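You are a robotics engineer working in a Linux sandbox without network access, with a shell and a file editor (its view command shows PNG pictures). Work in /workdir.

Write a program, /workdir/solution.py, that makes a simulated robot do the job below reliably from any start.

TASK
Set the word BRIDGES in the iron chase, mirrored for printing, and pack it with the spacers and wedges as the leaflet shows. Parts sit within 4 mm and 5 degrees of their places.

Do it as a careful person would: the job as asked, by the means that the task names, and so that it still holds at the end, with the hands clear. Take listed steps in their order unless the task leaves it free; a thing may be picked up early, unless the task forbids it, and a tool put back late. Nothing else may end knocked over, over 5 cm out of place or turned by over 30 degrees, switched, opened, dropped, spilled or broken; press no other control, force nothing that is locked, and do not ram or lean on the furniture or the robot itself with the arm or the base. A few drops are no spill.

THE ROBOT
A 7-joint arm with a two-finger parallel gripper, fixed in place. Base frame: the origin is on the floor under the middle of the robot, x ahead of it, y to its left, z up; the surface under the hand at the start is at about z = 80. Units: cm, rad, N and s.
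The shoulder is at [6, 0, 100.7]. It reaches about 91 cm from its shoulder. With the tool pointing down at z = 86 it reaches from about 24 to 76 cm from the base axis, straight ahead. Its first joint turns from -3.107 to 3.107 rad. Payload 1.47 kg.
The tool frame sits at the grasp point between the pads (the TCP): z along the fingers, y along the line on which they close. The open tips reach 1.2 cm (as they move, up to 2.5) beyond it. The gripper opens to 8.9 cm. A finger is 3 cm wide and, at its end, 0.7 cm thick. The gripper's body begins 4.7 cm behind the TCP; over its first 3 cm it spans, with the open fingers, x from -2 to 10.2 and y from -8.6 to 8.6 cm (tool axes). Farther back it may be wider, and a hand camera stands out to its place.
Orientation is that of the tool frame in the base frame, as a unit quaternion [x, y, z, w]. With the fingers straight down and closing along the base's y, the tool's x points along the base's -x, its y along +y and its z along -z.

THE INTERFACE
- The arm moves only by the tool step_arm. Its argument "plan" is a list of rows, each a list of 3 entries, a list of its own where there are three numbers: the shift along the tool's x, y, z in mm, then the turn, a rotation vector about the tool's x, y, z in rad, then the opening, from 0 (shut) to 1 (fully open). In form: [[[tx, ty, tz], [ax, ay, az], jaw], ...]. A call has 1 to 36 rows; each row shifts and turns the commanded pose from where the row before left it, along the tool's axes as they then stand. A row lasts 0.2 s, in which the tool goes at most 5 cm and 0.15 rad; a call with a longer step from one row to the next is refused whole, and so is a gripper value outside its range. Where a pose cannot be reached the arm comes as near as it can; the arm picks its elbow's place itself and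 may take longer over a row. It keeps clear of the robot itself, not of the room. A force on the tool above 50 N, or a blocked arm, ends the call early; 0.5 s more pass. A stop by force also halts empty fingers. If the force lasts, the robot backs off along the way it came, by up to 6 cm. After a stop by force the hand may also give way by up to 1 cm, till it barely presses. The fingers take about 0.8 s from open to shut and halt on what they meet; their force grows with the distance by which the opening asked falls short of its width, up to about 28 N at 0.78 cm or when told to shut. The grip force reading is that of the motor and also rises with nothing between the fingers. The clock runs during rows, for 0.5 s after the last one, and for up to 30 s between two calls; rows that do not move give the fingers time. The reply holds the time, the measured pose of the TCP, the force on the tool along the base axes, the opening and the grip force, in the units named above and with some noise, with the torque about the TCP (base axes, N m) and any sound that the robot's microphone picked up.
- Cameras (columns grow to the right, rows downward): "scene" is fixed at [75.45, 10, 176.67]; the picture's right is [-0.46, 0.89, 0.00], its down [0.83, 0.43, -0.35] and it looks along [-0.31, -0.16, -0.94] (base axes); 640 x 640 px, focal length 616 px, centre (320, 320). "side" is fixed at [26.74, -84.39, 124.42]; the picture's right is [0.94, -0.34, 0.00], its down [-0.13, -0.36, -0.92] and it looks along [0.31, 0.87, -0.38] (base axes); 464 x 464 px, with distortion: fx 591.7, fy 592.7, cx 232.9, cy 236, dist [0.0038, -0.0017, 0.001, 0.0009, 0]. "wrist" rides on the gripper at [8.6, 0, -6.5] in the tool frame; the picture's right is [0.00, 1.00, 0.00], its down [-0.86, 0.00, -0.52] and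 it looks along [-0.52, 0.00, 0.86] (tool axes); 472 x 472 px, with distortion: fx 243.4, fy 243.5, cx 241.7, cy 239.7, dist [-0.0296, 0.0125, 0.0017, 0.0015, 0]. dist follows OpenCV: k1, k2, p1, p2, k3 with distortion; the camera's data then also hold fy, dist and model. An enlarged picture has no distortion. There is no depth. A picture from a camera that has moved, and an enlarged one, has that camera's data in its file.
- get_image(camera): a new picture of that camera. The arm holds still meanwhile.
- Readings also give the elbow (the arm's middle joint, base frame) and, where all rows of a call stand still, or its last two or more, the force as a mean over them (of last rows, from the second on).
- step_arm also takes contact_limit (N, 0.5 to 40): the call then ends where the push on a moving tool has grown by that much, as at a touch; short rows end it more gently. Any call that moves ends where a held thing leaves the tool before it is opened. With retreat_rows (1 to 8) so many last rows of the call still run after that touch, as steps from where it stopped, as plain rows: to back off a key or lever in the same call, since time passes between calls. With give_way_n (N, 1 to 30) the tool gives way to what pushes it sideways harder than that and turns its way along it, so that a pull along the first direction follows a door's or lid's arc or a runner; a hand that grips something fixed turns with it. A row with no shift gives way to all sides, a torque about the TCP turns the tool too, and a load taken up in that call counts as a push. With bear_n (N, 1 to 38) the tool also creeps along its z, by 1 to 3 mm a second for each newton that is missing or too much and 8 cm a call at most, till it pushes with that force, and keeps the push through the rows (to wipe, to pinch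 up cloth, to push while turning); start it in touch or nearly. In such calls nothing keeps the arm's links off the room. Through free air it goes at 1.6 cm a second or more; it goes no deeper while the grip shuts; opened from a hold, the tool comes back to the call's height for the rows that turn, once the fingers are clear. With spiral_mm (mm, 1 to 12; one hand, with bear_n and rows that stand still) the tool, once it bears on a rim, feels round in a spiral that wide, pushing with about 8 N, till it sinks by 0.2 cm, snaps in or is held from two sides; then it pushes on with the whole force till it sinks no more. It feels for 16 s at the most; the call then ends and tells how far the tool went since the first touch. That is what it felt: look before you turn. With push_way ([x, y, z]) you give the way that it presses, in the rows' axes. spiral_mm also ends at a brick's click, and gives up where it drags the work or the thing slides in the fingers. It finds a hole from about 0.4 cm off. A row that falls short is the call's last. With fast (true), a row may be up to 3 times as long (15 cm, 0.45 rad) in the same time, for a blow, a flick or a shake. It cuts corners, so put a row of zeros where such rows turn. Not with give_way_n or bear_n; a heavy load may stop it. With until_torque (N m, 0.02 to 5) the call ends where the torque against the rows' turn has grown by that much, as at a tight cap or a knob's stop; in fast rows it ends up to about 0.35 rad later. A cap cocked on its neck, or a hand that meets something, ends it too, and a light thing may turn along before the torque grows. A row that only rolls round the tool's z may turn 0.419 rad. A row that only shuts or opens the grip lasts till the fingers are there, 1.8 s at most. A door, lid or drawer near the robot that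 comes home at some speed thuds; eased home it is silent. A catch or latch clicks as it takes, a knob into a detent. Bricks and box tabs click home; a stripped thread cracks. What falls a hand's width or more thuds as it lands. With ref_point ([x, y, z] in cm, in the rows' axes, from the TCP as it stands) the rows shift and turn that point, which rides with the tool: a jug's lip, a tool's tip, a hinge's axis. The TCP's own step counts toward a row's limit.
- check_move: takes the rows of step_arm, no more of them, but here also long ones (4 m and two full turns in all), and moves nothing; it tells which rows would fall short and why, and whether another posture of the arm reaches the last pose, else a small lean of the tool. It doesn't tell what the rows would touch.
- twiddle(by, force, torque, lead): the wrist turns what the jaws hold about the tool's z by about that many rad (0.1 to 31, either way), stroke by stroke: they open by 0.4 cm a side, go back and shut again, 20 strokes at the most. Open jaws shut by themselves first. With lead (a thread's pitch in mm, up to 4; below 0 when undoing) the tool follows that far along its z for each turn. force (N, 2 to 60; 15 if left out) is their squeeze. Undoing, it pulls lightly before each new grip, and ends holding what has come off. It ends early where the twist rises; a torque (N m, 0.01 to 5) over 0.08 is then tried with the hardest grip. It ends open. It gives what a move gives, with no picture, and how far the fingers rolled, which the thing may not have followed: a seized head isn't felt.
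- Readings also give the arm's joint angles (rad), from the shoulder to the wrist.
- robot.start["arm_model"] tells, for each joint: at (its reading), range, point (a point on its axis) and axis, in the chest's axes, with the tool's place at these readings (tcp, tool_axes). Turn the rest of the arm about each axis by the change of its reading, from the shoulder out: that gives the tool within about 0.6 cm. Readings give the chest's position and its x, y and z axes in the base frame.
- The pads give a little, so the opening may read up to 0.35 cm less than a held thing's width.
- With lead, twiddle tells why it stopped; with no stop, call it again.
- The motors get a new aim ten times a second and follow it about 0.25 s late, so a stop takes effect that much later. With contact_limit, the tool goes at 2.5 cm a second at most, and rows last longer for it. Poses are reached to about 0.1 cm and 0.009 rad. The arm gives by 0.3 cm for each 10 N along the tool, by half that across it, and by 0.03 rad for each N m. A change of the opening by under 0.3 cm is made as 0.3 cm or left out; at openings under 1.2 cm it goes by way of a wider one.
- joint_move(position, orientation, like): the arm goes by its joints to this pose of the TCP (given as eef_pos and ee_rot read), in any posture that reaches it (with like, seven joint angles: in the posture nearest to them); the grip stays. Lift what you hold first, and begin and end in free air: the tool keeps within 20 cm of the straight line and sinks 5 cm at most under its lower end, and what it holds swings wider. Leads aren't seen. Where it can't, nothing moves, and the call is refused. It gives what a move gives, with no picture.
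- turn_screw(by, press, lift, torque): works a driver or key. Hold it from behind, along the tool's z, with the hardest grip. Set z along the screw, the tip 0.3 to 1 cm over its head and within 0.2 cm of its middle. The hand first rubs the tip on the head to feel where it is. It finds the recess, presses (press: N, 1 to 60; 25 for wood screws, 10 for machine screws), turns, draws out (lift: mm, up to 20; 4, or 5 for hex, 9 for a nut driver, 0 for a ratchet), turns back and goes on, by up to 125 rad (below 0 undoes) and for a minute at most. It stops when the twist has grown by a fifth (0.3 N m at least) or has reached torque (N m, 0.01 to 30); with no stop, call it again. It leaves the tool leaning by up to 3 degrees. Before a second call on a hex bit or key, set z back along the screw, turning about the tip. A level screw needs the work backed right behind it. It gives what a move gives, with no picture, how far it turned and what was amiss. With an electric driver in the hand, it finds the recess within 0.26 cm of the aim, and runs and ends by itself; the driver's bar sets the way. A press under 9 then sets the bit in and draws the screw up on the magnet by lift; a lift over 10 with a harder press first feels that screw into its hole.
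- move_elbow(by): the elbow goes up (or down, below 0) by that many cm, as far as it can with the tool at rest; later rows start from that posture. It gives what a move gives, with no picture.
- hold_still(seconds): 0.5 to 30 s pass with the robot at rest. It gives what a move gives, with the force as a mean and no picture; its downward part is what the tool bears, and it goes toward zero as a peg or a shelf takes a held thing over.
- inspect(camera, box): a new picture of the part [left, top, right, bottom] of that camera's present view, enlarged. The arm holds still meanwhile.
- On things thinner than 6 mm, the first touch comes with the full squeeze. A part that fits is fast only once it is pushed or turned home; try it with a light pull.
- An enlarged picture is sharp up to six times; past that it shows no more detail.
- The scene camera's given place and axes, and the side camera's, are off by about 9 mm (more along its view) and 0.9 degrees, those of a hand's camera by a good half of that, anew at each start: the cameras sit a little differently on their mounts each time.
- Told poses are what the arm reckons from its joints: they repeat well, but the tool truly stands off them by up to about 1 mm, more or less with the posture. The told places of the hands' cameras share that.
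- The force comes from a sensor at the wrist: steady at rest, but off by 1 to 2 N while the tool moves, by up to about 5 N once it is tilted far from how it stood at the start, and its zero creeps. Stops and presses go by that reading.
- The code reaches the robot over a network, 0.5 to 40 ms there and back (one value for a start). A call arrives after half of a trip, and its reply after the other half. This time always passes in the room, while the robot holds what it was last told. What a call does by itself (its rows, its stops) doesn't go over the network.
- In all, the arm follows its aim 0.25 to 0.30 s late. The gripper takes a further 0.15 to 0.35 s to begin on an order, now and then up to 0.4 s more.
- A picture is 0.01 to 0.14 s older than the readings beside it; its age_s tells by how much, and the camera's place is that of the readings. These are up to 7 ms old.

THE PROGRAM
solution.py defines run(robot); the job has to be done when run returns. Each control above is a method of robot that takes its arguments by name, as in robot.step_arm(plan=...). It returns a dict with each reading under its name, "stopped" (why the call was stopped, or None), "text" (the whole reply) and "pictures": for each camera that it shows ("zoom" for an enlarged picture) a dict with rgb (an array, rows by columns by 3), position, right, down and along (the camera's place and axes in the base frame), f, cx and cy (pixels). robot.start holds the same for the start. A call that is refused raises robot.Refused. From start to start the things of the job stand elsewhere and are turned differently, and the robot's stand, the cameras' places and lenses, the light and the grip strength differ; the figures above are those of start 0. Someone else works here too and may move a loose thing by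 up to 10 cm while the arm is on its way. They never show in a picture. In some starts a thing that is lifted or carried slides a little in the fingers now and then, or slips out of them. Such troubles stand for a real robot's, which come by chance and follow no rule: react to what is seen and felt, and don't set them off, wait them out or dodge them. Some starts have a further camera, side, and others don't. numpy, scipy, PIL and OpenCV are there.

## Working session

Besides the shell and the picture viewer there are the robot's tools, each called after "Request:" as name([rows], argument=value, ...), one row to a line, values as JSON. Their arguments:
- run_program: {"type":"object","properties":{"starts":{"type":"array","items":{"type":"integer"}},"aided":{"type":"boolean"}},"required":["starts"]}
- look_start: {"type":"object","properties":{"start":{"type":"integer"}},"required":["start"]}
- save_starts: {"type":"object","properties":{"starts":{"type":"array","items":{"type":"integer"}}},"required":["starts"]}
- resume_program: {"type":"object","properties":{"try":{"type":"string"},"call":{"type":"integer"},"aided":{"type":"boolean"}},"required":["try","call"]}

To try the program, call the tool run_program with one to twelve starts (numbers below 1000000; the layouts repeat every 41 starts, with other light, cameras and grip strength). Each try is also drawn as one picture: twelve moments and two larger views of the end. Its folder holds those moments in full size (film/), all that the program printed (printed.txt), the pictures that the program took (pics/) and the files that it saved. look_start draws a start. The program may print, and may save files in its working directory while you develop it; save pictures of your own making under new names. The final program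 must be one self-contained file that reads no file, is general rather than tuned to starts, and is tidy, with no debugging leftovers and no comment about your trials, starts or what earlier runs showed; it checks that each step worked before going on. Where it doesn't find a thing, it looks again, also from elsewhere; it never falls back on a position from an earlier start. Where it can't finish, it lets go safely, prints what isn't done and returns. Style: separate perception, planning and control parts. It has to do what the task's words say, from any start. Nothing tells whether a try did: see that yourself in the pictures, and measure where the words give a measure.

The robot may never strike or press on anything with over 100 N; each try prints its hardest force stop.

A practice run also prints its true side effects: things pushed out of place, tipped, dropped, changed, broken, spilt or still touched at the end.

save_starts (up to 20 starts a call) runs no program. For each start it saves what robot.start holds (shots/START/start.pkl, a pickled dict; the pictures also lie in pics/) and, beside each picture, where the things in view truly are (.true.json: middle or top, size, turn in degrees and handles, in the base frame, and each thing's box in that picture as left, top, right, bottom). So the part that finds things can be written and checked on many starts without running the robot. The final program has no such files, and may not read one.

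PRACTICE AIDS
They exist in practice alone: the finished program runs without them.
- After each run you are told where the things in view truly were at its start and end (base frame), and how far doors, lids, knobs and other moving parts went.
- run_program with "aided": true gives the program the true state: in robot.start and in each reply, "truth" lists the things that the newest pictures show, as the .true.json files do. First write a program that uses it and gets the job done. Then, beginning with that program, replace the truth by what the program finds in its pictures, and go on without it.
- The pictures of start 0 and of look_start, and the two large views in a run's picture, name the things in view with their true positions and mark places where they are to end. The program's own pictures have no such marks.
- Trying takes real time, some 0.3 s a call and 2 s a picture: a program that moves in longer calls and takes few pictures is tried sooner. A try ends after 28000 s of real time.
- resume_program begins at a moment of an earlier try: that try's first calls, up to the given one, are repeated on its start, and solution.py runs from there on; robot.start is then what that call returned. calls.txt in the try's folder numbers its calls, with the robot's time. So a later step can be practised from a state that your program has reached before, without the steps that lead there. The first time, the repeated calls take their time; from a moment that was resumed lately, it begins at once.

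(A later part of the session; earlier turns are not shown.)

```bash
cd /workdir; cat src/vision.py
```

```text
from parts import *
# ======================================================================================
# Perception: pictures, and fitting a shape to them
# ======================================================================================


class Lens:
    """What is known of the wrist camera: where it sits on the hand, and its colour cast."""

    def __init__(self, picture, tool):
        self.told = inverse(tool) @ make_pose(picture['position'], picture_axes(picture))
        self.mount = self.told.copy()
        self.focal, self.centre = picture['f'], np.array([picture['cx'], picture['cy']])
        self.size = np.array(picture['rgb'].shape[1::-1])
        self.white = np.ones(3, np.float32)


def picture_axes(picture):
    return Rotation.from_matrix(np.array([picture['right'], picture['down'], picture['along']]).T).as_matrix()


def sample(image, pixels):
    """An image's values at pixels that need not be whole."""
    pixels = np.asarray(pixels, np.float32)
    rows = pixels.reshape(len(pixels), -1, 2)
    values = cv2.remap(image, rows[..., 0], rows[..., 1], cv2.INTER_LINEAR, borderMode=cv2.BORDER_REPLICATE)
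    return values.reshape(pixels.shape[:-1] + image.shape[2:])


def ramp(values, zero, one):
    return np.clip((values - zero) / (one - zero), 0, 1)


def colour_maps(rgb, cell):
    """How well each pixel fits each colour of the marks; rgb is white-balanced, with cell cm to a pixel."""
    red, green, blue = np.moveaxis(rgb + 6, 2, 0)
    u, v = np.log(red / green), np.log(green / blue)
    warmth = np.maximum(red - blue, 0)
    window = np.ones((2 * int(0.5 / cell) + 1,) * 2, np.uint8)
    most, least = cv2.dilate(warmth, window), cv2.erode(warmth, window)
    ink = ramp((most - warmth) / (most - least + 0.25 * most + 3), 0.3, 0.55)
    is_green, is_red = ramp(u, -0.05, -0.18), ramp(u - 0.15 * v, 0.25, 0.36)
    wood = ramp(u, -0.02, 0.08) * ramp(v, 0.12, 0.25) * (1 - is_red)
    return np.array([wood, wood * (1 - ink), ink * (1 - is_green) * (1 - is_red), is_red * ramp(u, 1.35, 1.1),
                     ramp(v, 0.5, 0.75) * (1 - is_red), ramp(np.hypot(u, 0.6 * v), 0.25, 0.12), is_green])


class View:
    """An undistorted wrist picture and the pose of the hand that took it."""

    def __init__(self, picture, tool, gap, lens):
        self.lens, self.rgb = lens, picture['rgb'].astype(np.float32)
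        self.focal, self.centre = picture['f'], np.array([picture['cx'], picture['cy']]) - 0.5
        self.size = np.array(self.rgb.shape[1::-1])
        self.tool = make_pose(tool[:3, 3], picture_axes(picture) @ lens.told[:3, :3].T)
        self.hand = (finger_boxes(gap) + palm_boxes(gap)).placed(self.tool)
        grey = self.rgb.mean(2, keepdims=True)
        self.tones = np.dstack([grey, (self.rgb[..., :1] - self.rgb[..., 1:2]) * 0.9,
                                (grey - self.rgb[..., 2:]) * 1.1])
        self.clear = self.clear_of(self.hand)
        self.cache = {}

    def clear_of(self, boxes):
        """A picture that is 1 where none of the boxes is in the way."""
        clear = np.ones(self.rgb.shape[:2], np.float32)
        for corners in boxes.grown(0.25).corners():
            outline = cv2.convexHull(np.clip(self.project(corners), -2e4, 2e4).astype(np.int32))
            cv2.fillConvexPoly(clear, outline, 0)
        return cv2.erode(clear, np.ones((5, 5), np.uint8), borderValue=0)

    @property
    def eye(self):
        """The camera's pose."""
        return self.tool @ self.lens.mount

    def project(self, points, eye=None):
        """The pixels of points, seen from the view's own eye unless another is given."""
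        eye = self.eye if eye is None else eye
        local = (points - eye[:3, 3]) @ eye[:3, :3]
        return local[..., :2] / np.maximum(local[..., 2:], 0.1) * self.focal + self.centre

    def scale(self, point):
        """Pixels for each cm at a point."""
        return self.focal / max((point - self.eye[:3, 3]) @ self.eye[:3, 2], 1)

    def frames(self, points, border=4):
        """Which points lie within the picture."""
        pixels = self.project(points)
        return ((pixels > border) & (pixels < self.size - 1 - border)).all(-1)

    def shows(self, points, blockers=Boxes()):
        """Which points lie within the picture, with neither the hand nor a blocker before them."""
        return self.frames(points) & ~(self.hand.grown(0.1) + blockers).hide(self.eye[:3, 3], points)

    def facing(self, marks):
        """How squarely the better of each mark's faces is turned to the eye."""
        return (marks.normals * unit(self.eye[:3, 3] - marks.points)[..., None, :]).sum(-1).max(-1)

    def smooth(self, blur):
        key = round(float(blur), 1)
        if key not in self.cache:
            self.cache[key] = cv2.GaussianBlur(self.tones, (0, 0), key)
        return self.cache[key]

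    def colours(self):
        if 'colours' not in self.cache:
            self.cache['colours'] = colour_maps(cv2.GaussianBlur(self.rgb, (0, 0), 1) / self.lens.white, 0.1)
        return self.cache['colours']

    def edges_near(self, marks, reach):
        """For each edge mark: its normal in the picture, the offset of the best edge along it, its strength."""
        pixels = self.project(marks.points)
        ways = unit(self.project(marks.points + 0.01 * marks.ways) - pixels)
        normals = ways[:, ::-1] * [1, -1]
        step = max(0.5, reach / 6)
        offsets = np.arange(-10, 11) * step
        spots = (pixels[:, None, None] + offsets[:, None, None] * normals[:, None, None]
                 + np.array([[-1.5], [0], [1.5]]) * max(step, 1) * ways[:, None, None])
        patch = sample(self.smooth(2 ** round(np.log2(step)) * 0.8 + 0.4), spots)
        level = patch[..., 0].mean(axis=(1, 2))[:, None] + 25
        across = np.linalg.norm((patch[:, 2:] - patch[:, :-2]).mean(2), axis=2) / level
        along = np.linalg.norm(patch[:, 1:-1, 2] - patch[:, 1:-1, 0], axis=2) / level * step / (1.5 * max(step, 1))
        before, here, after = across[:, :-2], across[:, 1:-1], across[:, 2:]
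        strength = here ** 2 / (here ** 2 + 4 * along[:, 1:-1] ** 2 + (0.04 * np.sqrt(step)) ** 2)
        strength *= (here >= before) & (here > after)
        bend = np.minimum(before - 2 * here + after, -1e-9)
        places = offsets[2:-2] + step * np.clip(0.5 * (before - after) / bend, -1, 1)
        best = np.argmax(strength * here ** 0.3 * np.exp(-0.5 * (places / reach * 1.5) ** 2), axis=1)
        rows = np.arange(len(best))
        return normals, places[rows, best], strength[rows, best]


def showing(view, thing, blockers):
    """Which marks of a thing show in a view, and the marks where the thing stands."""
    marks = thing.shape.marks.placed(thing.pose)
    seen = (view.facing(marks) > np.where(marks.colours < 0, 0.03, 0.25)) & view.frames(marks.points)
    if seen.any():
        seen[seen] = view.shows(marks.points[seen], thing.solid.grown(-0.03) + blockers)
    return seen, marks


def nudged(pose, change):
    """A pose shifted along and turned about its own axes."""
    return pose @ make_pose(change[:3], spin(change[3:]))


@dataclass
class Sighting:
    """The edges that one view shows near a thing's edge marks."""
    view: View
    points: np.ndarray      # the marks, in the thing's frame
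    normals: np.ndarray     # across the edges, in the picture
    places: np.ndarray      # of the edges along those normals
    trust: np.ndarray
    scale: float            # pixels for each cm
    reach: float            # how far off the edges were sought

    def misses(self, pose, mount):
        """How far the marks are off the edges, with the thing at a pose and the camera at a place on the hand."""
        pixels = self.view.project(carry(pose, self.points), self.view.tool @ mount)
        return ((pixels * self.normals).sum(1) - self.places) / self.scale


def sightings_of(thing, views, reach, blockers):
    """The edges within a reach of a thing's, for each view that shows enough of it."""
    sightings = []
    for view in views:
        seen, marks = showing(view, thing, blockers)
        seen &= marks.colours < 0
        if seen.sum() > 5:
            scale = view.scale(thing.centre)
            pixels = max(reach * scale, 1.5)
            normals, offsets, strength = view.edges_near(marks[seen], pixels)
            places = (view.project(marks.points[seen]) * normals).sum(1) + offsets
            sightings.append(Sighting(view, thing.shape.marks.points[seen], normals, places,
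                                      strength * marks.weights[seen], scale, pixels / scale))
    return sightings


def robust_step(misses, slopes, sightings, change, spread):
    """The step that best removes the misses, heeding outliers little and keeping the whole change near its spread."""
    trust = np.concatenate([sighting.trust for sighting in sightings])
    reach = np.concatenate([np.full(len(sighting.trust), sighting.reach) for sighting in sightings])
    step = np.zeros(len(change))
    for _ in range(4):
        weights = trust / (0.5 * reach) ** 2 / (1 + ((misses + slopes @ step) / (0.4 * reach)) ** 2)
        step = -np.linalg.solve(slopes.T @ (slopes * weights[:, None]) + np.diag(spread ** -2.0),
                                slopes.T @ (weights * misses) + change / spread ** 2)
    return step


def fit(thing, views, reaches, spread, blockers=Boxes(), frame=None, lens_spread=None):
    """Moves a thing until its edges lie on those in the pictures.

    Reaches are the distances at which edges are sought, round after round.  Spread is how far the
    pose is expected to be off along and about the axes of a frame, its own unless given.  With lens_spread
    the camera's place on the hand is fitted too.
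    """
    if not views:
        return thing
    lens, mount, frame = views[0].lens, views[0].lens.mount, thing.pose if frame is None else frame
    start = inverse(frame) @ thing.pose
    spread = np.r_[spread, np.zeros(6) if lens_spread is None else lens_spread]
    free, change = np.flatnonzero(spread), np.zeros(12)
    thing = Thing(thing.shape, thing.pose)

    def poses_after(change):
        return nudged(frame, change[:6]) @ start, nudged(mount, change[6:])

    def misses_after(change, sightings):
        poses = poses_after(change)
        return np.concatenate([sighting.misses(*poses) for sighting in sightings])

    for reach in reaches:
        sightings = sightings_of(thing, views, reach, blockers)
        if not sightings:
            break
        misses = misses_after(change, sightings)
        slopes = np.array([misses_after(change + 1e-4 * np.eye(12)[k], sightings) - misses for k in free]).T / 1e-4
        change[free] += robust_step(misses, slopes, sightings, change[free], spread[free])
        thing.pose, lens.mount = poses_after(change)
    return thing
```

```bash
cd /workdir; cat src/detect.py
```

```text
from vision import *
# ======================================================================================
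# Perception: finding the parts
# ======================================================================================

DIRECTIONS = 8                                  # of edges, that a search tells apart
REACHES = [0.3, 0.25, 0.2, 0.15, 0.1, 0.08]     # at which a fit seeks a part's edges, round after round
SURE, LIKELY, DOUBTFUL = 0.6, 0.35, 0.2         # grades of a thing's match with the pictures


def direction_maps(tones):
    """How clearly an edge of each direction passes within a pixel."""
    tones = cv2.GaussianBlur(tones, (0, 0), 0.7)
    level = cv2.blur(tones[..., 0], (7, 7))[..., None] + 25
    gx, gy = (cv2.Sobel(tones, -1, *order) / (4 * level) for order in ((1, 0), (0, 1)))
    cosine, sine, power = (gy * gy - gx * gx).sum(2), -2 * (gx * gy).sum(2), (gx * gx + gy * gy).sum(2) + 1e-9
    clear = power / (power + 0.04 ** 2 + 0.7 * cv2.blur(power, (7, 7)))
    maps = [clear * np.maximum((cosine * np.cos(a) + sine * np.sin(a)) / power, 0) ** 2
            for a in (2 * np.pi * k / DIRECTIONS for k in range(DIRECTIONS))]
    return np.array([0.7 * cv2.dilate(m, np.ones((3, 3), np.uint8)) + 0.7 * m for m in np.float32(maps)])


class Patch:
    """The surroundings of a point in one view, resampled to cell cm a pixel."""

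    def __init__(self, view, point, radius, cell):
        self.view, self.point, self.cell, self.half = view, point, cell, int(radius / cell) + 2
        self.middle, self.zoom = view.project(point), view.scale(point) * cell
        self.rgb = self.cut(view.rgb) / view.lens.white

    def cut(self, image):
        """The patch's part of an image that has the view's size."""
        fine = int(np.ceil(self.zoom))
        side = 2 * self.half + 1
        corner = self.middle - self.zoom * (self.half + 0.5 - 0.5 / fine)
        warp = np.c_[np.eye(2) * self.zoom / fine, corner]
        cut = cv2.warpAffine(image, warp, (side * fine,) * 2, flags=cv2.INTER_LINEAR | cv2.WARP_INVERSE_MAP,
                             borderMode=cv2.BORDER_REPLICATE)
        return cv2.resize(cut, (side, side), interpolation=cv2.INTER_AREA)

    def pixels(self, points):
        return (self.view.project(points) - self.middle) / self.zoom + self.half

    def cells(self, points):
        """The flat indices of the pixels that points fall on."""
        column, row = np.moveaxis(np.clip(np.rint(self.pixels(points)), 0, 2 * self.half).astype(np.int32), -1, 0)
        return row * (2 * self.half + 1) + column

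    def colours(self):
        return colour_maps(self.rgb, self.cell)

    def gains(self):
        """What a mark of each direction and colour gains at each pixel; nothing where the view is blind."""
        maps = np.r_[direction_maps(self.cut(self.view.tones)) - 0.3, self.colours() - 0.8]
        return (maps * (self.cut(self.view.clear) > 0.99)).astype(np.float32)


def rests_of(shape, disorder):
    """Tilts in which a shape may rest: upright (disorder 0), lying or leaning a little (1), or anyhow (2)."""
    small = shape.radius < 3
    if disorder == 0:
        return spin([0 * Z])
    if disorder == 1:
        rests = [way * np.pi / 2 for way in (X, -X)][:1 if shape.symmetric else 2]
        if small:
            rests += [Y * np.pi / 2, -Y * np.pi / 2, X * np.pi]
            rests += [spin(Z * k * np.pi / 4) @ X * lean for lean in (0.25, 0.52) for k in range(8)]
        else:
            rests += [X * 0.45, -X * 0.45, Y * 0.8 / shape.radius, -Y * 0.8 / shape.radius]
        return spin(rests)
    pitches = np.arange(0 if shape.symmetric else -4, 5) * (0.34 if small else 0.8 / shape.radius)
    full = np.pi if shape.kind == 'spacer' else 2 * np.pi
    return np.array([spin(Y * pitch) @ spin(X * roll) for pitch in pitches
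                     for roll in np.linspace(0, full, int(full * np.cos(pitch) / 0.35) + 1, endpoint=False)])


def attitudes(shape, cell, disorder):
    """The rests of a shape up to a disorder, each turned all the way round."""
    rotations = []
    for level in range(disorder + 1):
        turn = np.pi if shape.symmetric and not level else 2 * np.pi
        yaws = np.linspace(0, turn, int(turn * shape.radius / (3 * cell)) + 1, endpoint=False)
        rotations.append((spin(np.outer(yaws, Z))[:, None] @ rests_of(shape, level)).reshape(-1, 3, 3))
    return np.concatenate(rotations)


def search_scores(marks, poses, shifts, patch, gains):
    """What marks gain in a patch at each shift (rows) of each pose (columns)."""
    turns = poses[:, :3, :3].transpose(0, 2, 1)
    points, ways = marks.points @ turns + poses[:, None, :3, 3], marks.ways @ turns
    towards = np.einsum('hij,hi->hj', poses[:, :3, :3], unit(patch.view.eye[:3, 3] - poses[:, :3, 3]))
    facing = np.einsum('mki,hi->hmk', marks.normals, towards).max(2)
    weights = np.float32(marks.weights * (facing > np.where(marks.colours < 0, 0.03, 0.25)))
    way = patch.pixels(points + 0.01 * ways) - patch.pixels(points)
    direction = np.rint(np.arctan2(way[..., 1], way[..., 0]) / np.pi * DIRECTIONS).astype(np.int32) % DIRECTIONS
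    cells = np.where(marks.colours < 0, direction, DIRECTIONS + marks.colours) * gains[0].size + patch.cells(points)
    moves, table = patch.cells(patch.point + shifts) - patch.cells(patch.point), gains.ravel()
    return np.array([np.einsum('hm,hm->h', table.take(cells + move, mode='clip'), weights) for move in moves])


def buried(shape, poses, shifts, blockers):
    """At which shifts (rows) of which poses (columns) a shape would have its middle in a blocker."""
    middles = np.round(poses[:, :3, 3] + poses[:, :3, 2] * shape.size[2] / 2, 1)
    middles, which = np.unique(middles, axis=0, return_inverse=True)
    depths = blockers.distances((shifts[:, None] + middles).reshape(-1, 3)).min(1, initial=1)
    return depths.reshape(len(shifts), -1)[:, which.ravel()] < 0.2


def search(shape, rotations, places, span, patches, keep, blockers=Boxes()):
    """The likeliest poses of a shape that rests at the height of one of the places, its middle within span of it.

    Patches are pairs of a patch and its gains.  The poses that are kept differ in their rotation.
    """
    marks = shape.marks[::max(1, len(shape.marks.points) // 110)]
    share = shape.marks.weights.sum() / marks.weights.sum()
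    lows = (shape.boxes.corners().reshape(-1, 3) @ rotations[:, 2].T).min(0)
    feet = -np.c_[rotations[:, :2, 2] * shape.size[2] / 2, lows]
    poses = make_pose(places[:, None] + feet, rotations).reshape(-1, 4, 4)
    steps = np.arange(-span, span + 1e-6, 2 * patches[0][0].cell)
    shifts = grid(steps, steps, 0)
    scores = sum(search_scores(marks, poses, shifts, patch, gains) for patch, gains in patches)
    scores[buried(shape, poses, shifts, blockers)] = -np.inf
    best = []
    for _ in range(keep):
        shift, which = np.unravel_index(np.argmax(scores), scores.shape)
        evidence = scores[shift, which] * share / len(patches)
        best.append(Thing(shape, shifted(poses[which], shifts[shift]), 0, evidence))
        scores[:, np.einsum('hij,ij->h', poses[:, :3, :3], poses[which, :3, :3]) > 2.85] = -np.inf
    return best


def best_views(views, point, radius, count, blockers):
    """The views that show most of the surroundings of a point."""
    ring = point + grid([-radius, 0, radius], [-radius, 0, radius], 1.3)
    shares = np.array([view.shows(ring, blockers).mean() if view.frames(point) else 0 for view in views])
    order = np.argsort(-shares - 1e-3 * np.array([view.scale(point) for view in views]))
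    return [views[i] for i in order[:count] if shares[i] > 0.4]


def judge(thing, views, blockers, tolerance=0.06):
    """Sets how well the pictures bear a thing out: as a share (match) and as a sum (evidence)."""
    sums = np.zeros((2, 2))
    for view in views:
        seen, marks = showing(view, thing, blockers)
        edges, faces = marks[seen & (marks.colours < 0)], marks[seen & (marks.colours >= 0)]
        if len(edges.points) > 5:
            slack = max(tolerance * view.scale(thing.centre), 0.9)
            _, offsets, strength = view.edges_near(edges, 1.7 * slack)
            sums[0] += edges.weights @ (strength * np.exp(-0.5 * (offsets / slack) ** 2)), edges.weights.sum()
        if len(faces.points):
            patch = Patch(view, thing.centre, 1.3 * thing.shape.radius + 1.5, max(tolerance, 0.08))
            colours = patch.colours().reshape(GREEN + 1, -1)
            sums[1] += faces.weights @ colours[faces.colours, patch.cells(faces.points)], faces.weights.sum()
    unseen = np.maximum(3 - sums[:, 1], 0)
    edge_share, colour_share = (sums[:, 0] + [0, 0.8] * unseen) / (sums[:, 1] + unseen)
    thing.match = edge_share * colour_share
    thing.evidence = (sums[:, 0] - [0.3, 0.8] * sums[:, 1]).sum() / max(len(views), 1)
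    return thing


def refine(thing, views, blockers, doubt=1.0):
    """Fits a thing in all six ways, starting doubt times a search step off at most, and judges it."""
    lean = 0.25 * doubt * np.array([1, 2.5 / max(thing.shape.radius, 2.5)])
    reaches = REACHES[0 if doubt > 0.5 else 2:]
    return judge(fit(thing, views, reaches, [0.5, 0.5, 0.4 * doubt, *lean, 0.15], blockers), views, blockers)


def levelled(thing, views, blockers, bench, doubt):
    """A thing that lies nearly flat, fitted as lying quite flat on what is under it; else None."""
    axis = np.argmax(np.abs(thing.pose[2, :3]))
    up = thing.pose[:3, axis] * np.sign(thing.pose[2, axis])
    flat = Thing(thing.shape, turned_about(thing.pose, thing.centre, rotvec_of(swing(up, Z))))
    levels = bench.levels(thing.centre, thing.shape.radius, blockers)
    sink = min((flat.boxes.lowest() - level for level in levels), key=abs)
    if up[2] < 0.98 or abs(sink) > 0.6:
        return None
    flat.pose = shifted(flat.pose, -Z * sink)
    spread = np.r_[np.where(np.arange(3) == axis, 0.04, 0.5), np.where(np.arange(3) == axis, 0.15, 0)]
    return judge(fit(flat, views, REACHES[0 if doubt > 0.5 else 2:], spread, blockers), views, blockers)


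def track(thing, views, blockers, bench, doubt=0.4):
    """Fits a thing anew.  It is taken to lie flat unless the views speak against that."""
    free = refine(thing, views, blockers, doubt)
    flats = [levelled(start, views, blockers, bench, doubt) for start in (thing, free)]
    return max([free, *filter(None, flats)], key=lambda t: t.match - 0.11 * (t is free))


class Plan:
    """Lays views onto level planes over an area of the table."""
    CELL = 0.2

    def __init__(self, views, middle, half_size, table, blockers):
        self.corner = np.array(middle[:2]) - half_size
        self.shape = tuple(int(2 * half / self.CELL) for half in half_size)
        self.views, self.table, self.clear = views, table, [view.clear * view.clear_of(blockers) for view in views]

    def total(self, images, height):
        """The sum of images, one for each view, on the plane at a height over the table."""
        total = np.zeros(self.shape + images[0].shape[2:], np.float32)
        for image, view in zip(images, self.views):
            plane = np.c_[Y * self.CELL, X * self.CELL, np.r_[self.corner, self.table + height] - view.eye[:3, 3]]
            warp = np.c_[view.focal * X, view.focal * Y, [*view.centre, 1]] @ view.eye[:3, :3].T @ plane
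            frame = grid([0, view.size[0]], [0, view.size[1]], 1) @ np.linalg.inv(warp).T
            frame = frame[:, :2] / np.maximum(frame[:, 2:], 1e-6)
            (left, top), (right, bottom) = np.clip([frame.min(0), frame.max(0)], 0, self.shape[::-1]).astype(int)
            if right > left and bottom > top:
                part = total[top:bottom, left:right]
                part += cv2.warpPerspective(image, warp @ [[1, 0, left], [0, 1, top], Z], part.shape[1::-1],
                                            flags=cv2.INTER_LINEAR | cv2.WARP_INVERSE_MAP)
        return total

    def points(self, where, heights):
        """The points of the chosen cells, at their heights over the table."""
        places = self.corner + self.CELL * np.argwhere(where)
        return np.c_[places, self.table + np.broadcast_to(heights, self.shape)[where]]

    def coloured(self, colour, height):
        """Points at a height that most views show in a colour."""
        images = [np.dstack([view.colours()[colour] * clear, clear]) for view, clear in zip(self.views, self.clear)]
        votes, count = cv2.split(self.total(images, height))
        return self.points(votes > 0.5 * np.maximum(count, 1), height)

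    def raised(self, grain, heights, fewest, shading):
        """Points where the views agree about details of a grain (cm) far better at a height than on the table."""
        details = [self.detail(view, clear, grain, shading) for view, clear in zip(self.views, self.clear)]
        result, best = np.zeros(self.shape), np.maximum(self.agreement(details, 0, grain)[0] + 0.25, 0.5)
        for height in heights:
            agreement, count = self.agreement(details, height, grain)
            better = (agreement > best) & (count > fewest - 0.5)
            result[better], best[better] = height, agreement[better]
        return self.points(ndimage.binary_opening(result > 0, np.ones((3, 3))), result)

    def detail(self, view, clear, grain, shading):
        """Local contrast in brightness (weighted by shading) and hue, its square, and where the view is clear."""
        blur = grain * view.focal / (view.eye[2, 3] - self.table)
        fine, coarse = (cv2.GaussianBlur(view.tones, (0, 0), k * blur)[..., ::2] for k in (1, 2.7))
        detail = (fine - coarse) * np.float32([shading, 1]) / (coarse[..., :1] + 25)
        power = cv2.GaussianBlur((detail ** 2).sum(2), (0, 0), 2.7 * blur)
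        detail *= (clear / np.sqrt(power + (0.005 + 0.007 * shading) ** 2))[..., None]
        return np.dstack([detail, (detail ** 2).sum(2), clear])

    def agreement(self, details, height, grain):
        """How well the views' details correlate on the plane at a height, and how many views show each cell."""
        first, second, squares, count = cv2.split(self.total(details, height))
        shared = first ** 2 + second ** 2 - squares
        possible = np.maximum(count - 1, 0) * (squares + 0.15 * count) + 1e-3
        shared, possible = (cv2.GaussianBlur(m, (0, 0), 3.5 * grain / self.CELL) for m in (shared, possible))
        return shared / possible, count


def tiles(points, spacing, fewest):
    """The middles of the squares of a grid that hold at least so many of the points."""
    if not len(points):
        return points
    squares = np.rint(points[:, :2] / spacing)
    squares, which, counts = np.unique(squares, axis=0, return_inverse=True, return_counts=True)
    return np.c_[squares * spacing, np.bincount(which.ravel(), points[:, 2]) / counts][counts >= fewest]


def apart_from(points, boxes, distance):
    """Those of the points that are over a distance from all the boxes."""
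    return points[boxes.distances(points).min(1, initial=np.inf) > distance] if len(points) else points


def proposals(shapes, spots, views, bench, blockers, disorder, tries):
    """Fitted and judged poses of shapes of about one size, from a search round each spot."""
    radius = max(shape.radius for shape in shapes)
    cell = search_cell(shapes[0])
    rotations = {shape: attitudes(shape, cell, disorder) for shape in shapes}
    rough = {shape: [] for shape in shapes}
    for spot in spots:
        chosen = best_views(views, spot, min(radius, 4), 3 if disorder else 4, blockers)
        patches = [Patch(view, spot, 1.1 * radius + 24 * cell, cell) for view in chosen]
        patches = [(patch, patch.gains()) for patch in patches]
        places = grid(*spot[:2], bench.levels(spot, radius, blockers))
        for shape in shapes if patches else ():
            rough[shape] += search(shape, rotations[shape], places, 12 * cell, patches, 2 + disorder, blockers)
    found = []
    for things in rough.values():
        kept = []
        for thing in sorted(things, key=lambda t: -t.evidence):
            if len(kept) < tries and not any(alike(thing, other, 0.5, 0.25) for other in kept):
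                kept.append(thing)
        for thing in kept:
            found.append(refine(thing, best_views(views, thing.centre, min(radius, 4), 5, blockers), blockers))
    return found


def search_cell(shape):
    """The size of a pixel in the patches in which a shape is sought."""
    return 0.1 if shape.radius < 3 else 0.16


def alike(a, b, distance, angle):
    return (np.linalg.norm(a.centre - b.centre) < distance
            and np.linalg.norm(rotvec_of(a.pose[:3, :3].T @ b.pose[:3, :3])) < angle)


def choose(things, wanted, known, bench, least, perched=SURE):
    """The best things among the wanted shapes that overlap nothing.

    They need a match of least, and of perched as well if they do not touch the bench.
    """
    wanted, chosen = list(wanted), []
    for thing in sorted(things, key=lambda t: -t.evidence):
        overlaps = thing.boxes.gaps(bench.boxes + boxes_of(known + chosen), 0).min() < -0.35
        rests = thing.boxes.gaps(bench.boxes, 1).min() < 0.45
        if thing.shape in wanted and not overlaps and thing.match > max(least, 0 if rests else perched):
            wanted.remove(thing.shape)
            chosen.append(thing)
    return chosen


def without(shapes, things):
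    """The shapes that are left when one is taken away for each of the things."""
    shapes = list(shapes)
    for thing in things:
        shapes.remove(thing.shape)
    return shapes


def righted(thing):
    """A spacer is the same upside down: gives it the pose in which its z points up."""
    if thing.shape.kind == 'spacer' and thing.pose[2, 2] < -0.5:
        thing.pose = thing.pose @ make_pose(Z * thing.shape.size[2], spin(X * np.pi))
    return thing


def recognise(part, letters, views, scene):
    """What close views show at a part's place: the part, or one of the letters that it may be mistaken for."""
    blockers = scene.blockers(part)
    rivals = [refine(thing, views, blockers) for thing in (part, part.turned())[:2 - part.shape.symmetric]]
    shapes = {part.shape, *letters} if part.shape.kind == 'letter' else {part.shape}
    for disorder in (0, 1):
        sure = max(rival.match for rival in rivals) > SURE
        if not (sure and (part.pose[2, 2] > 0.7 if disorder else len(shapes) == 1)):
            rivals += proposals(list(shapes), [part.centre], views, scene.bench, blockers, disorder, 2 + 3 * disorder)
    return righted(track(max(rivals, key=lambda thing: thing.evidence), views, blockers, scene.bench))


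def fit_held(part, view, gap):
    """A part between the pads stays put, or sinks and turns between them; it seldom slides sideways."""
    closing, up = view.tool[:3, 1], way_out(view.tool)
    pads = make_pose(carry(view.tool, Z * (tip_reach(gap) - 0.4)), np.array([np.cross(closing, up), closing, up]).T)
    wide, best = [0.7, 0.5, 0.35, 0.25, 0.15, 0.1], None
    for reaches, (sideways, down, turn), gain in (([0.15, 0.1], (0.02, 0.06, 0.01), 0), (wide, (0, 0.5, 0.15), 0.06),
                                                  (wide, (0.5, 0.5, 0.15), 0.2)):
        fitted = judge(fit(part, [view], reaches, [sideways, 0, down, 0, turn, 0], frame=pads), [view], Boxes())
        if best is None or fitted.match > max(best.match + gain, LIKELY):
            best = fitted
    return best


def find_parts(wanted, views, plan, bench, known, misses=0):
    """The wanted shapes that the views show, and the raised points that nothing accounts for.

    The more searches have missed a part, the more readily it is believed to lie on top of others.
    """
    raised = plan.raised(0.11, np.arange(0.25, 6.6, 0.25), 3, 1.0)
    seeds = {'letter': raised, 'spacer': np.concatenate([plan.coloured(RED, h) for h in (1.4, 3.0, 5.0)]),
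             'wedge': np.concatenate([plan.coloured(BRASS, h) for h in (1.4, 3.0, 5.0)])}
    found = []
    for disorder, least in enumerate((SURE, 0.52, LIKELY)):
        for group in ([LONG_WEDGE], [SHORT_WEDGE], [LONG_SPACER], [SHORT_SPACER], LETTERS):
            missing = without(wanted, found)
            shapes = [shape for shape in group if shape in missing]
            if shapes:
                taken = boxes_of(known + found)
                points = apart_from(seeds[shapes[0].kind], taken + bench.boxes if group is LETTERS else taken, 0.8)
                spots = tiles(points, 24 * search_cell(shapes[0]), 6)
                blockers = bench.solid + solids_of(known + found)
                things = proposals(shapes, spots, views, bench, blockers, disorder, 14 if disorder else 6)
                chosen = choose(things, missing, known + found, bench, least, perched=SURE - 0.06 * misses)
                found += map(righted, chosen)
    return found, apart_from(raised, boxes_of(known + found) + bench.boxes, 1.0)


# ======================================================================================
# Perception: the bench and the scene
# ======================================================================================


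def find_clutter(views, bench, parts):
    """Boxes round whatever else stands tall near the board."""
    plan = Plan(views, bench.chase.centre, (28, 58), bench.table, bench.leaflet.solid)
    points = plan.raised(0.25, np.arange(0.5, 13, 0.5), 4, 0.3)
    points = apart_from(points[points[:, 2] > bench.table + 3], bench.leaflet.boxes, 2.5)
    known = boxes_of(parts + [bench.chase]).distances(points * [1, 1, 0] + Z * (bench.table + 2))
    tops = tiles(points[known.min(1, initial=np.inf) > 3], 2, 30)
    return Boxes.spanning(*[(x - 2.2, x + 2.2, y - 2.2, y + 2.2, bench.table, z + 2) for x, y, z in tops])


def find_large(shape, views, places, yaws, cell, blockers=Boxes()):
    """A large upright thing that stands near one of the places, turned by about one of the yaws."""
    middle = places.mean(0)
    patches = [Patch(view, middle, np.ptp(places, axis=0).max() + 2 * shape.radius, cell) for view in views]
    patches = [(patch, patch.gains()) for patch in patches]
    rough = [search(shape, spin([Z * yaw]), places, 0, patches, 1)[0] for yaw in yaws]
    reaches = cell * np.array([4, 3, 2, 1.5, 1, 0.6])
    fitted = [judge(fit(thing, views, reaches, [2, 2, 0.3, 0, 0, 0.08], blockers), views, blockers, cell)
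              for thing in sorted(rough, key=lambda t: -t.evidence)[:3]]
    return max(fitted, key=lambda t: t.evidence)


def find_chase(views, board):
    """The likeliest place of the chase on the board."""
    places = carry(board.pose, grid(np.arange(-24, 24.1, 0.8), np.arange(-9, 9.1, 0.8), BOARD.size[2]))
    return find_large(CHASE, views, places, yaw_of(board.pose) + np.arange(-0.6, 0.61, 0.075), 0.35)


def find_bench(views, table):
    """The board, the chase on it and the leaflet behind it, or None.  Their y axes point away from the robot."""
    green = Plan(views, (60, 0), (35, 70), table, Boxes()).coloured(GREEN, BOARD.size[2])
    if len(green) < 2000:
        return None
    places = np.median(green, axis=0) + grid(np.arange(-9, 9.1, 1.5), np.arange(-18, 18.1, 1.5), -BOARD.size[2])
    board = find_large(BOARD, views, places, -np.pi / 2 + np.arange(-0.5, 0.51, 0.05), 0.6)
    places = carry(board.pose, grid(np.arange(-15, 15.1), np.arange(6, 22.1), 0))
    leaflet = find_large(LEAFLET, views, places, yaw_of(board.pose) + np.arange(-0.3, 0.31, 0.05), 0.4)
    return Bench(find_chase(views, board), board, leaflet)


def fit_mount(chase, views):
    """Fits the chase together with the camera's place on the hand.  Its parallel edges call for several starts."""
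    lens, steps, best = views[0].lens, np.arange(-3, 4) * 0.55, (Thing(CHASE, chase.pose, 0), views[0].lens.told)
    spreads = {'spread': [1, 1, 0.7, 0, 0, 0.03], 'lens_spread': [0.5] * 3 + [0.012] * 3}
    for shift in sorted(grid(steps, steps, [-0.9, 0, 0.9]), key=np.linalg.norm):
        lens.mount = shifted(lens.told, shift)
        start = Thing(CHASE, shifted(chase.pose, views[0].tool[:3, :3] @ shift))
        fitted = judge(fit(start, views, [1, 0.7, 0.5, 0.3, 0.2], **spreads), views, Boxes(), 0.1)
        best = max(best, (fitted, lens.mount), key=lambda pair: pair[0].match)
        if fitted.match > 0.84:
            break
    chase, lens.mount = best
    return fit(chase, views, [0.3, 0.2, 0.12, 0.1], **spreads)


def calibrate(bench, views):
    """Fits the chase, the camera's place on the hand and its colour cast, then the rest of the bench."""
    lens, bench.chase = views[0].lens, fit_mount(bench.chase, views)
    floor = carry(bench.chase.pose, grid([-6, 0, 6], [-2, 2], CHASE_FLOOR))
    white = np.median(np.concatenate([sample(view.rgb, view.project(floor))[view.shows(floor)] for view in views]), 0)
    lens.white = np.float32(white / white.mean())
    judge(bench.chase, views, Boxes(), 0.1)
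    table = bench.chase.pose[2, 3] - BOARD.size[2]
    for thing in (bench.board, bench.leaflet):
        thing.pose[2, 3] = table
        thing.pose = fit(thing, views, [1.6, 1.2, 0.8, 0.5, 0.3, 0.2], [1, 1, 0, 0, 0, 0.03], bench.chase.solid).pose


@dataclass
class Bench:
    """The things that stay: the table, the board, the chase and the leaflet."""
    chase: Thing
    board: Thing
    leaflet: Thing

    @property
    def table(self):
        return self.board.pose[2, 3]

    @property
    def boxes(self):
        top = Boxes.spanning((0, 200, -150, 150, self.table - 5, self.table))
        return top + boxes_of([self.chase, self.board, self.leaflet])

    @property
    def solid(self):
        return solids_of([self.chase, self.board, self.leaflet])

    def levels(self, spot, reach, blockers):
        """The heights on which a thing at a spot could rest: the bench's, and the tops of the blockers there."""
        levels = []
        for thing, half, level in ((self.chase, np.array(CHASE_ROOM) / 2, self.chase.pose[2, 3] + CHASE_FLOOR),
                                   (self.board, np.array(BOARD.size[:2]) / 2, self.chase.pose[2, 3])):
            outside = (np.abs(carry(inverse(thing.pose), spot)[:2]) - half).max()
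            if outside < 2:
                levels.append(level)
            if outside < -2 - reach * (thing is self.board):
                break
        else:
            levels.append(self.table)
        tops = blockers.tops()
        near = blockers.distances(np.c_[np.tile(spot[:2], (len(tops), 1)), tops]).diagonal() < 0.8
        for top in tops[near & (tops < self.table + 5)]:
            levels += [top] * bool(np.abs(top - levels).min() > 0.35)
        return levels


@dataclass
class Scene:
    """What is believed to stand where."""
    bench: Bench = None
    parts: list = field(default_factory=list)
    clutter: Boxes = Boxes()
    litter: np.ndarray = field(default_factory=lambda: np.zeros((0, 3)))    # raised points that are no known thing

    def others(self, part):
        return [other for other in self.parts if other is not part]

    def obstacles(self, but=None):
        """All that the hand has to keep clear of."""
        return self.clutter + (self.bench.boxes + boxes_of(self.others(but)) if self.bench else Boxes())

    def blockers(self, but=None):
        """All that may block a view."""
        return self.bench.solid + solids_of(self.others(but)) if self.bench else Boxes()

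    def blockers_at(self, point):
        """What could hide a point, leaving out the parts right at it."""
        far = [part for part in self.parts if part.boxes.distances(point[None]).min() > 2]
        return self.bench.leaflet.solid + solids_of(far) if self.bench else Boxes()

    def in_chase(self, part, margin=0.0):
        """Whether a part's middle is over the chase's floor, or within a margin of it."""
        offset = carry(inverse(self.bench.chase.pose), part.centre)
        return (np.abs(offset[:2]) < np.array(CHASE_ROOM) / 2 + margin).all()

    def confirm(self, part, views):
        """Fits a part anew in those views that show it, and forgets it if they show that it is gone."""
        blockers = self.blockers(part)
        views = best_views(views, part.centre, min(part.shape.radius, 3), 4, blockers)
        if len(views) > 1:
            fitted = track(part, views, blockers, self.bench)
            if fitted.match < SURE:
                fitted = max(fitted, recognise(part, [], views, self), key=lambda t: t.match - 0.1 * (t is not fitted))
            if fitted.match > LIKELY:
                part.adopt(fitted)
            elif fitted.match > DOUBTFUL:
                part.match = fitted.match
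            else:
                self.parts.remove(part)

    def refit_chase(self, views, held=None):
        """Fits the chase anew.  Returns whether it is still about where it was."""
        blockers = solids_of(self.parts)
        fitted = fit(self.bench.chase, views, [0.4, 0.3, 0.2, 0.12, 0.1], [0.3, 0.3, 0, 0, 0, 0.03], blockers)
        if judge(fitted, views, blockers).match > LIKELY:
            self.move_chase(fitted, held)
        return fitted.match > LIKELY

    def move_chase(self, fitted, held=None):
        """Takes the chase to a new place, and the parts in it along."""
        for part in self.others(held):
            if self.in_chase(part):
                part.pose = fitted.pose @ inverse(self.bench.chase.pose) @ part.pose
        self.bench.chase.adopt(fitted)
```

```bash
cd /workdir; cat src/hand.py src/arm.py src/job.py
```

```text
from geometry import *
# ======================================================================================
# Models: the hand
# ======================================================================================

WIDEST_GAP = 8.89
FINGER_HALF_WIDTH = 1.5


def tip_reach(gap):
    """How far the fingertips stand beyond the TCP; they swing on links 5.5 cm long."""
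    return np.sqrt(5.5 ** 2 - (3.5465 - (WIDEST_GAP - gap) / 2) ** 2) - 3.0


def finger_boxes(gap):
    """Both fingers in the tool frame.  They thicken in steps from their tips up."""
    tip, pad = tip_reach(gap), gap / 2
    steps = [(FINGER_HALF_WIDTH, 0.82, 0, 0.75), (FINGER_HALF_WIDTH, 1.45, 0.75, 3.2), (1.7, 2.6, 3.2, 4.8)]
    return Boxes.spanning(*[(-half, half, side * pad, side * (pad + thick), tip - start, tip - end)
                            for half, thick, start, end in steps for side in (-1, 1)])


def palm_boxes(gap):
    """The finger links and the gripper's body."""
    return Boxes.spanning((-1.9, 1.9, -gap / 2 - 4.2, gap / 2 + 4.2, -9.5, tip_reach(gap) - 4.8),
                          (-3.8, 3.8, -5.3, 5.3, -15, -5.7))


def wrist_boxes():
    """The connector, the camera, its bracket and the wrist."""
    return Boxes.spanning((-6.8, -3.8, -1.8, 1.8, -12.5, -7.8), (6.8, 10.3, -1.8, 1.8, -8.7, -4.7),
                          (3.8, 9.5, -1.8, 1.8, -13, -7), (-5, 5, -5, 5, -29, -15))


def hand_boxes(gap):
    return finger_boxes(gap) + palm_boxes(gap) + wrist_boxes()


def hold_at(tip, closing, fingers, gap):
    """The tool pose that has the middle of the fingertips at tip."""
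    return make_pose(tip - fingers * tip_reach(gap), np.array([np.cross(closing, fingers), closing, fingers]).T)


def way_out(tools):
    """The steepest way up that keeps the pads in their planes."""
    closing = tools[..., :3, 1]
    return unit(Z - closing * closing[..., 2:])
from planning import *
# ======================================================================================
# Control
# ======================================================================================

TABLE = 80.0    # the height of the table top, roughly
MOST_ROWS = 36  # in one call


class Arm:
    """Turns stances into rows and keeps track of where the arm was sent and where it is."""

    def __init__(self, robot):
        self.robot = robot
        self.read(robot.start)
        self.opening = self.gap
        azimuth = np.arctan2(self.tool[1, 3], self.tool[0, 3])
        self.aim = stance_of(self.tool, azimuth - robot.start['joint angles'][6])

    def read(self, reply):
        """Takes in the readings of a reply."""
        self.tool = make_pose(reply['eef_pos'], Rotation.from_quat(reply['ee_rot']).as_matrix())
        self.gap, self.force = reply['finger_gap'], np.array(reply['force'])
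        self.reply = reply

    def rows(self, stances):
        """The rows that lead from the commanded stance through further ones."""
        poses = [pose_of(s) for s in [self.aim, *stances]]
        steps = [inverse(a) @ b for a, b in zip(poses, poses[1:])]
        jaw = float(np.clip(self.opening / WIDEST_GAP, 0, 1))
        return [[(10 * s[:3, 3]).tolist(), rotvec_of(s[:3, :3]).tolist(), jaw] for s in steps]

    def spread(self, way, step, turn):
        """Stances along a way, with a rest at each of its corners."""
        return [s for a, b in zip([self.aim, *way], way) for s in between(a, b, step, turn) + [b]]

    def can_follow(self, way):
        """Whether the arm can reach all along a way."""
        stances = [s for a, b in zip([self.aim, *way], way) for s in between(a, b, 20, 0.6)]
        return not self.robot.check_move(plan=self.rows(stances)).get('would fall short')

    def follow(self, way, step=4.0, turn=0.14, limit=None, bear=None):
        """Goes through the stances of a way, up to a contact limit or bearing down.  Returns whether it arrived."""
        stances = self.spread(way, step, turn)
        forces = {name: force for name, force in (('contact_limit', limit), ('bear_n', bear)) if force}
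        for first in range(0, len(stances), MOST_ROWS):
            batch = stances[first:first + MOST_ROWS]
            self.read(self.robot.step_arm(plan=self.rows(batch), **forces))
            if self.reply['stopped']:
                self.aim = self.stop_point([self.aim, *batch])
                return False
            self.aim = batch[-1]
            error = stance_of(self.tool, self.aim[3]) - self.aim
            self.aim = self.aim + error * (1 if np.linalg.norm(error[:3]) > 0.3 else 0.3)
        return True

    def stop_point(self, stances):
        """Where on its way the commanded pose was left by a stop."""
        way = np.array([s for a, b in zip(stances, stances[1:]) for s in between(a, b, 0.02, 0.002)])
        here = stance_of(self.tool, way[np.argmin(np.linalg.norm(way[:, :3] - self.tool[:3, 3], axis=1)), 3])
        misses = np.linalg.norm((way - here) * [1, 1, 1, 10, 10, 10], axis=1)
        return way[np.argmin(misses)] if misses.min() < 0.4 else here

    @property
    def wound_up(self):
        """Whether the shoulder has drifted far round from the way to the hand, or the wrist has flipped over."""
        joints = self.reply['joint angles']
        return abs(joints[0] - np.arctan2(self.tool[1, 3], self.tool[0, 3])) > 1.3 or joints[5] < 0

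    def unwind(self, stance):
        """Goes by the joints to a stance, with the elbow over the way to the hand.  Returns whether it could."""
        tool, azimuth = pose_of(stance), float(np.arctan2(stance[1], stance[0]))
        try:
            self.read(self.robot.joint_move(position=tool[:3, 3].tolist(),
                                            orientation=Rotation.from_matrix(tool[:3, :3]).as_quat().tolist(),
                                            like=[azimuth, 0.0, 0.0, 1.5, 0.0, 1.5, azimuth - float(stance[3])]))
        except self.robot.Refused:
            return False
        self.aim = stance_of(self.tool, stance[3])
        return True

    def set_gap(self, gap):
        """Drives the fingers towards a gap, and returns the gap that they reach."""
        self.opening = gap
        self.read(self.robot.step_arm(plan=self.rows([self.aim])))
        return self.gap

    def picture(self, camera, box):
        """An enlarged picture of a box in a camera's view."""
        return self.robot.inspect(camera=camera, box=[int(round(b)) for b in box])['pictures']['zoom']
from control import *
# ======================================================================================
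# The job
# ======================================================================================

TRIES = 16      # for each slot


class Compositor:
    """Sets the parts one after another and checks each."""

    def __init__(self, robot):
        self.arm, self.scene, self.slots = Arm(robot), Scene(), layout()
        self.mover = Mover(self.arm, self.scene)
        self.scout = Scout(self.mover)
        self.handler = Handler(self.mover, self.scout)
        self.nudges = 0     # since a part was last set in

    def open_slots(self):
        """The slots that are not filled as they should be, in their order, each with its part or None."""
        if not self.scene.bench:
            return dict.fromkeys(self.slots)
        return {slot: part for slot, part in assign(self.slots, self.scene).items()
                if part is None or not slot.is_filled_by(part, self.scene.bench.chase)}

    def work(self):
        """Finds the things, then works on the first open slot until none is left or one has had all its tries."""
        self.scout.find_bench()
        self.scout.survey_all()
        tries = dict.fromkeys(self.slots, 0)
        while self.open_slots() and max(tries.values()) < TRIES:
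            slot, part = next(iter(self.open_slots().items()))
            tries[slot] += 1
            try:
                if self.arm.wound_up:
                    self.mover.unwind()
                self.advance(slot, part)
            except Setback as setback:
                self.recover(setback)

    def advance(self, slot, part):
        """Takes the next step towards filling a slot: seeks its part, nudges it, clears the way or sets it in."""
        scene, handler = self.scene, self.handler
        if part is None:
            return self.scout.survey_all()
        views = self.examine(part)
        if part.shape is not slot.shape or slot.is_filled_by(part, scene.bench.chase):
            return
        strays = [other for other in later_parts(slot, self.slots, scene) if scene.in_chase(other, 1.5)]
        if self.nudges < 3 and slot.is_near(part, scene.bench.chase) and handler.snug(part, slot):
            self.nudges += 1
        elif strays:
            return self.set_aside(strays[-1], self.examine(strays[-1]), slot)
        elif handler.pick(part, setting_grips(part, slot, scene), views):
            handler.set_in(slot)
            handler.snug(part, slot)
            self.nudges = 0
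        else:
            return self.set_aside(part, views, slot)
        self.scout.check_forme(self.slots)

    def examine(self, part):
        """Close views of a part, which may turn out to belong to another of the open slots."""
        return self.scout.examine(part, [slot.shape for slot in self.open_slots()])

    def set_aside(self, part, views, slot):
        """Puts a part on a free spot, upright if it can be; failing that, makes room round it."""
        scene, handler = self.scene, self.handler
        if handler.pick(part, rolling_grips(part, scene), views):
            return handler.roll_over()
        if handler.pick(part, staging_grips(part, scene), views):
            return handler.put_down()
        for other in hindrances(part, later_parts(slot, self.slots, scene), scene):
            if handler.pick(other, staging_grips(other, scene), views):
                return handler.put_down()
        handler.drag(part)

    def recover(self, setback):
        """Frees the hand after a setback and looks again for the thing that is in doubt."""
        print(f'Looking again: {setback}.')
        doubted, chase = setback.doubted, self.scene.bench.chase
        try:
            self.handler.free_hand()
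            if doubted is None:
                self.mover.unwind()
            elif doubted is not chase:
                self.scout.search_round(doubted.centre)
            if doubted and self.scene.in_chase(doubted, 8):
                self.scout.check_forme(self.slots)
        except Setback as second:
            print(f'That failed too: {second}.')

    def withdraw(self):
        """Puts down what is still held and takes the hand clear."""
        try:
            if self.mover.part:
                self.handler.free_hand()
            self.mover.travel(np.array([42, 0, TABLE + 28, self.arm.aim[3], 0, 0]))
        except Exception as trouble:
            print(f'While withdrawing: {trouble}.')


def run(robot):
    """Does the job, and prints what is not done."""
    compositor = Compositor(robot)
    try:
        compositor.work()
    except Exception as trouble:
        print(f'Giving up: {trouble}.')
    compositor.withdraw()
    undone = ', '.join(slot.name for slot in compositor.open_slots())
    print(f'Not in place: {undone}.' if undone else 'BRIDGES is set and packed.')
```

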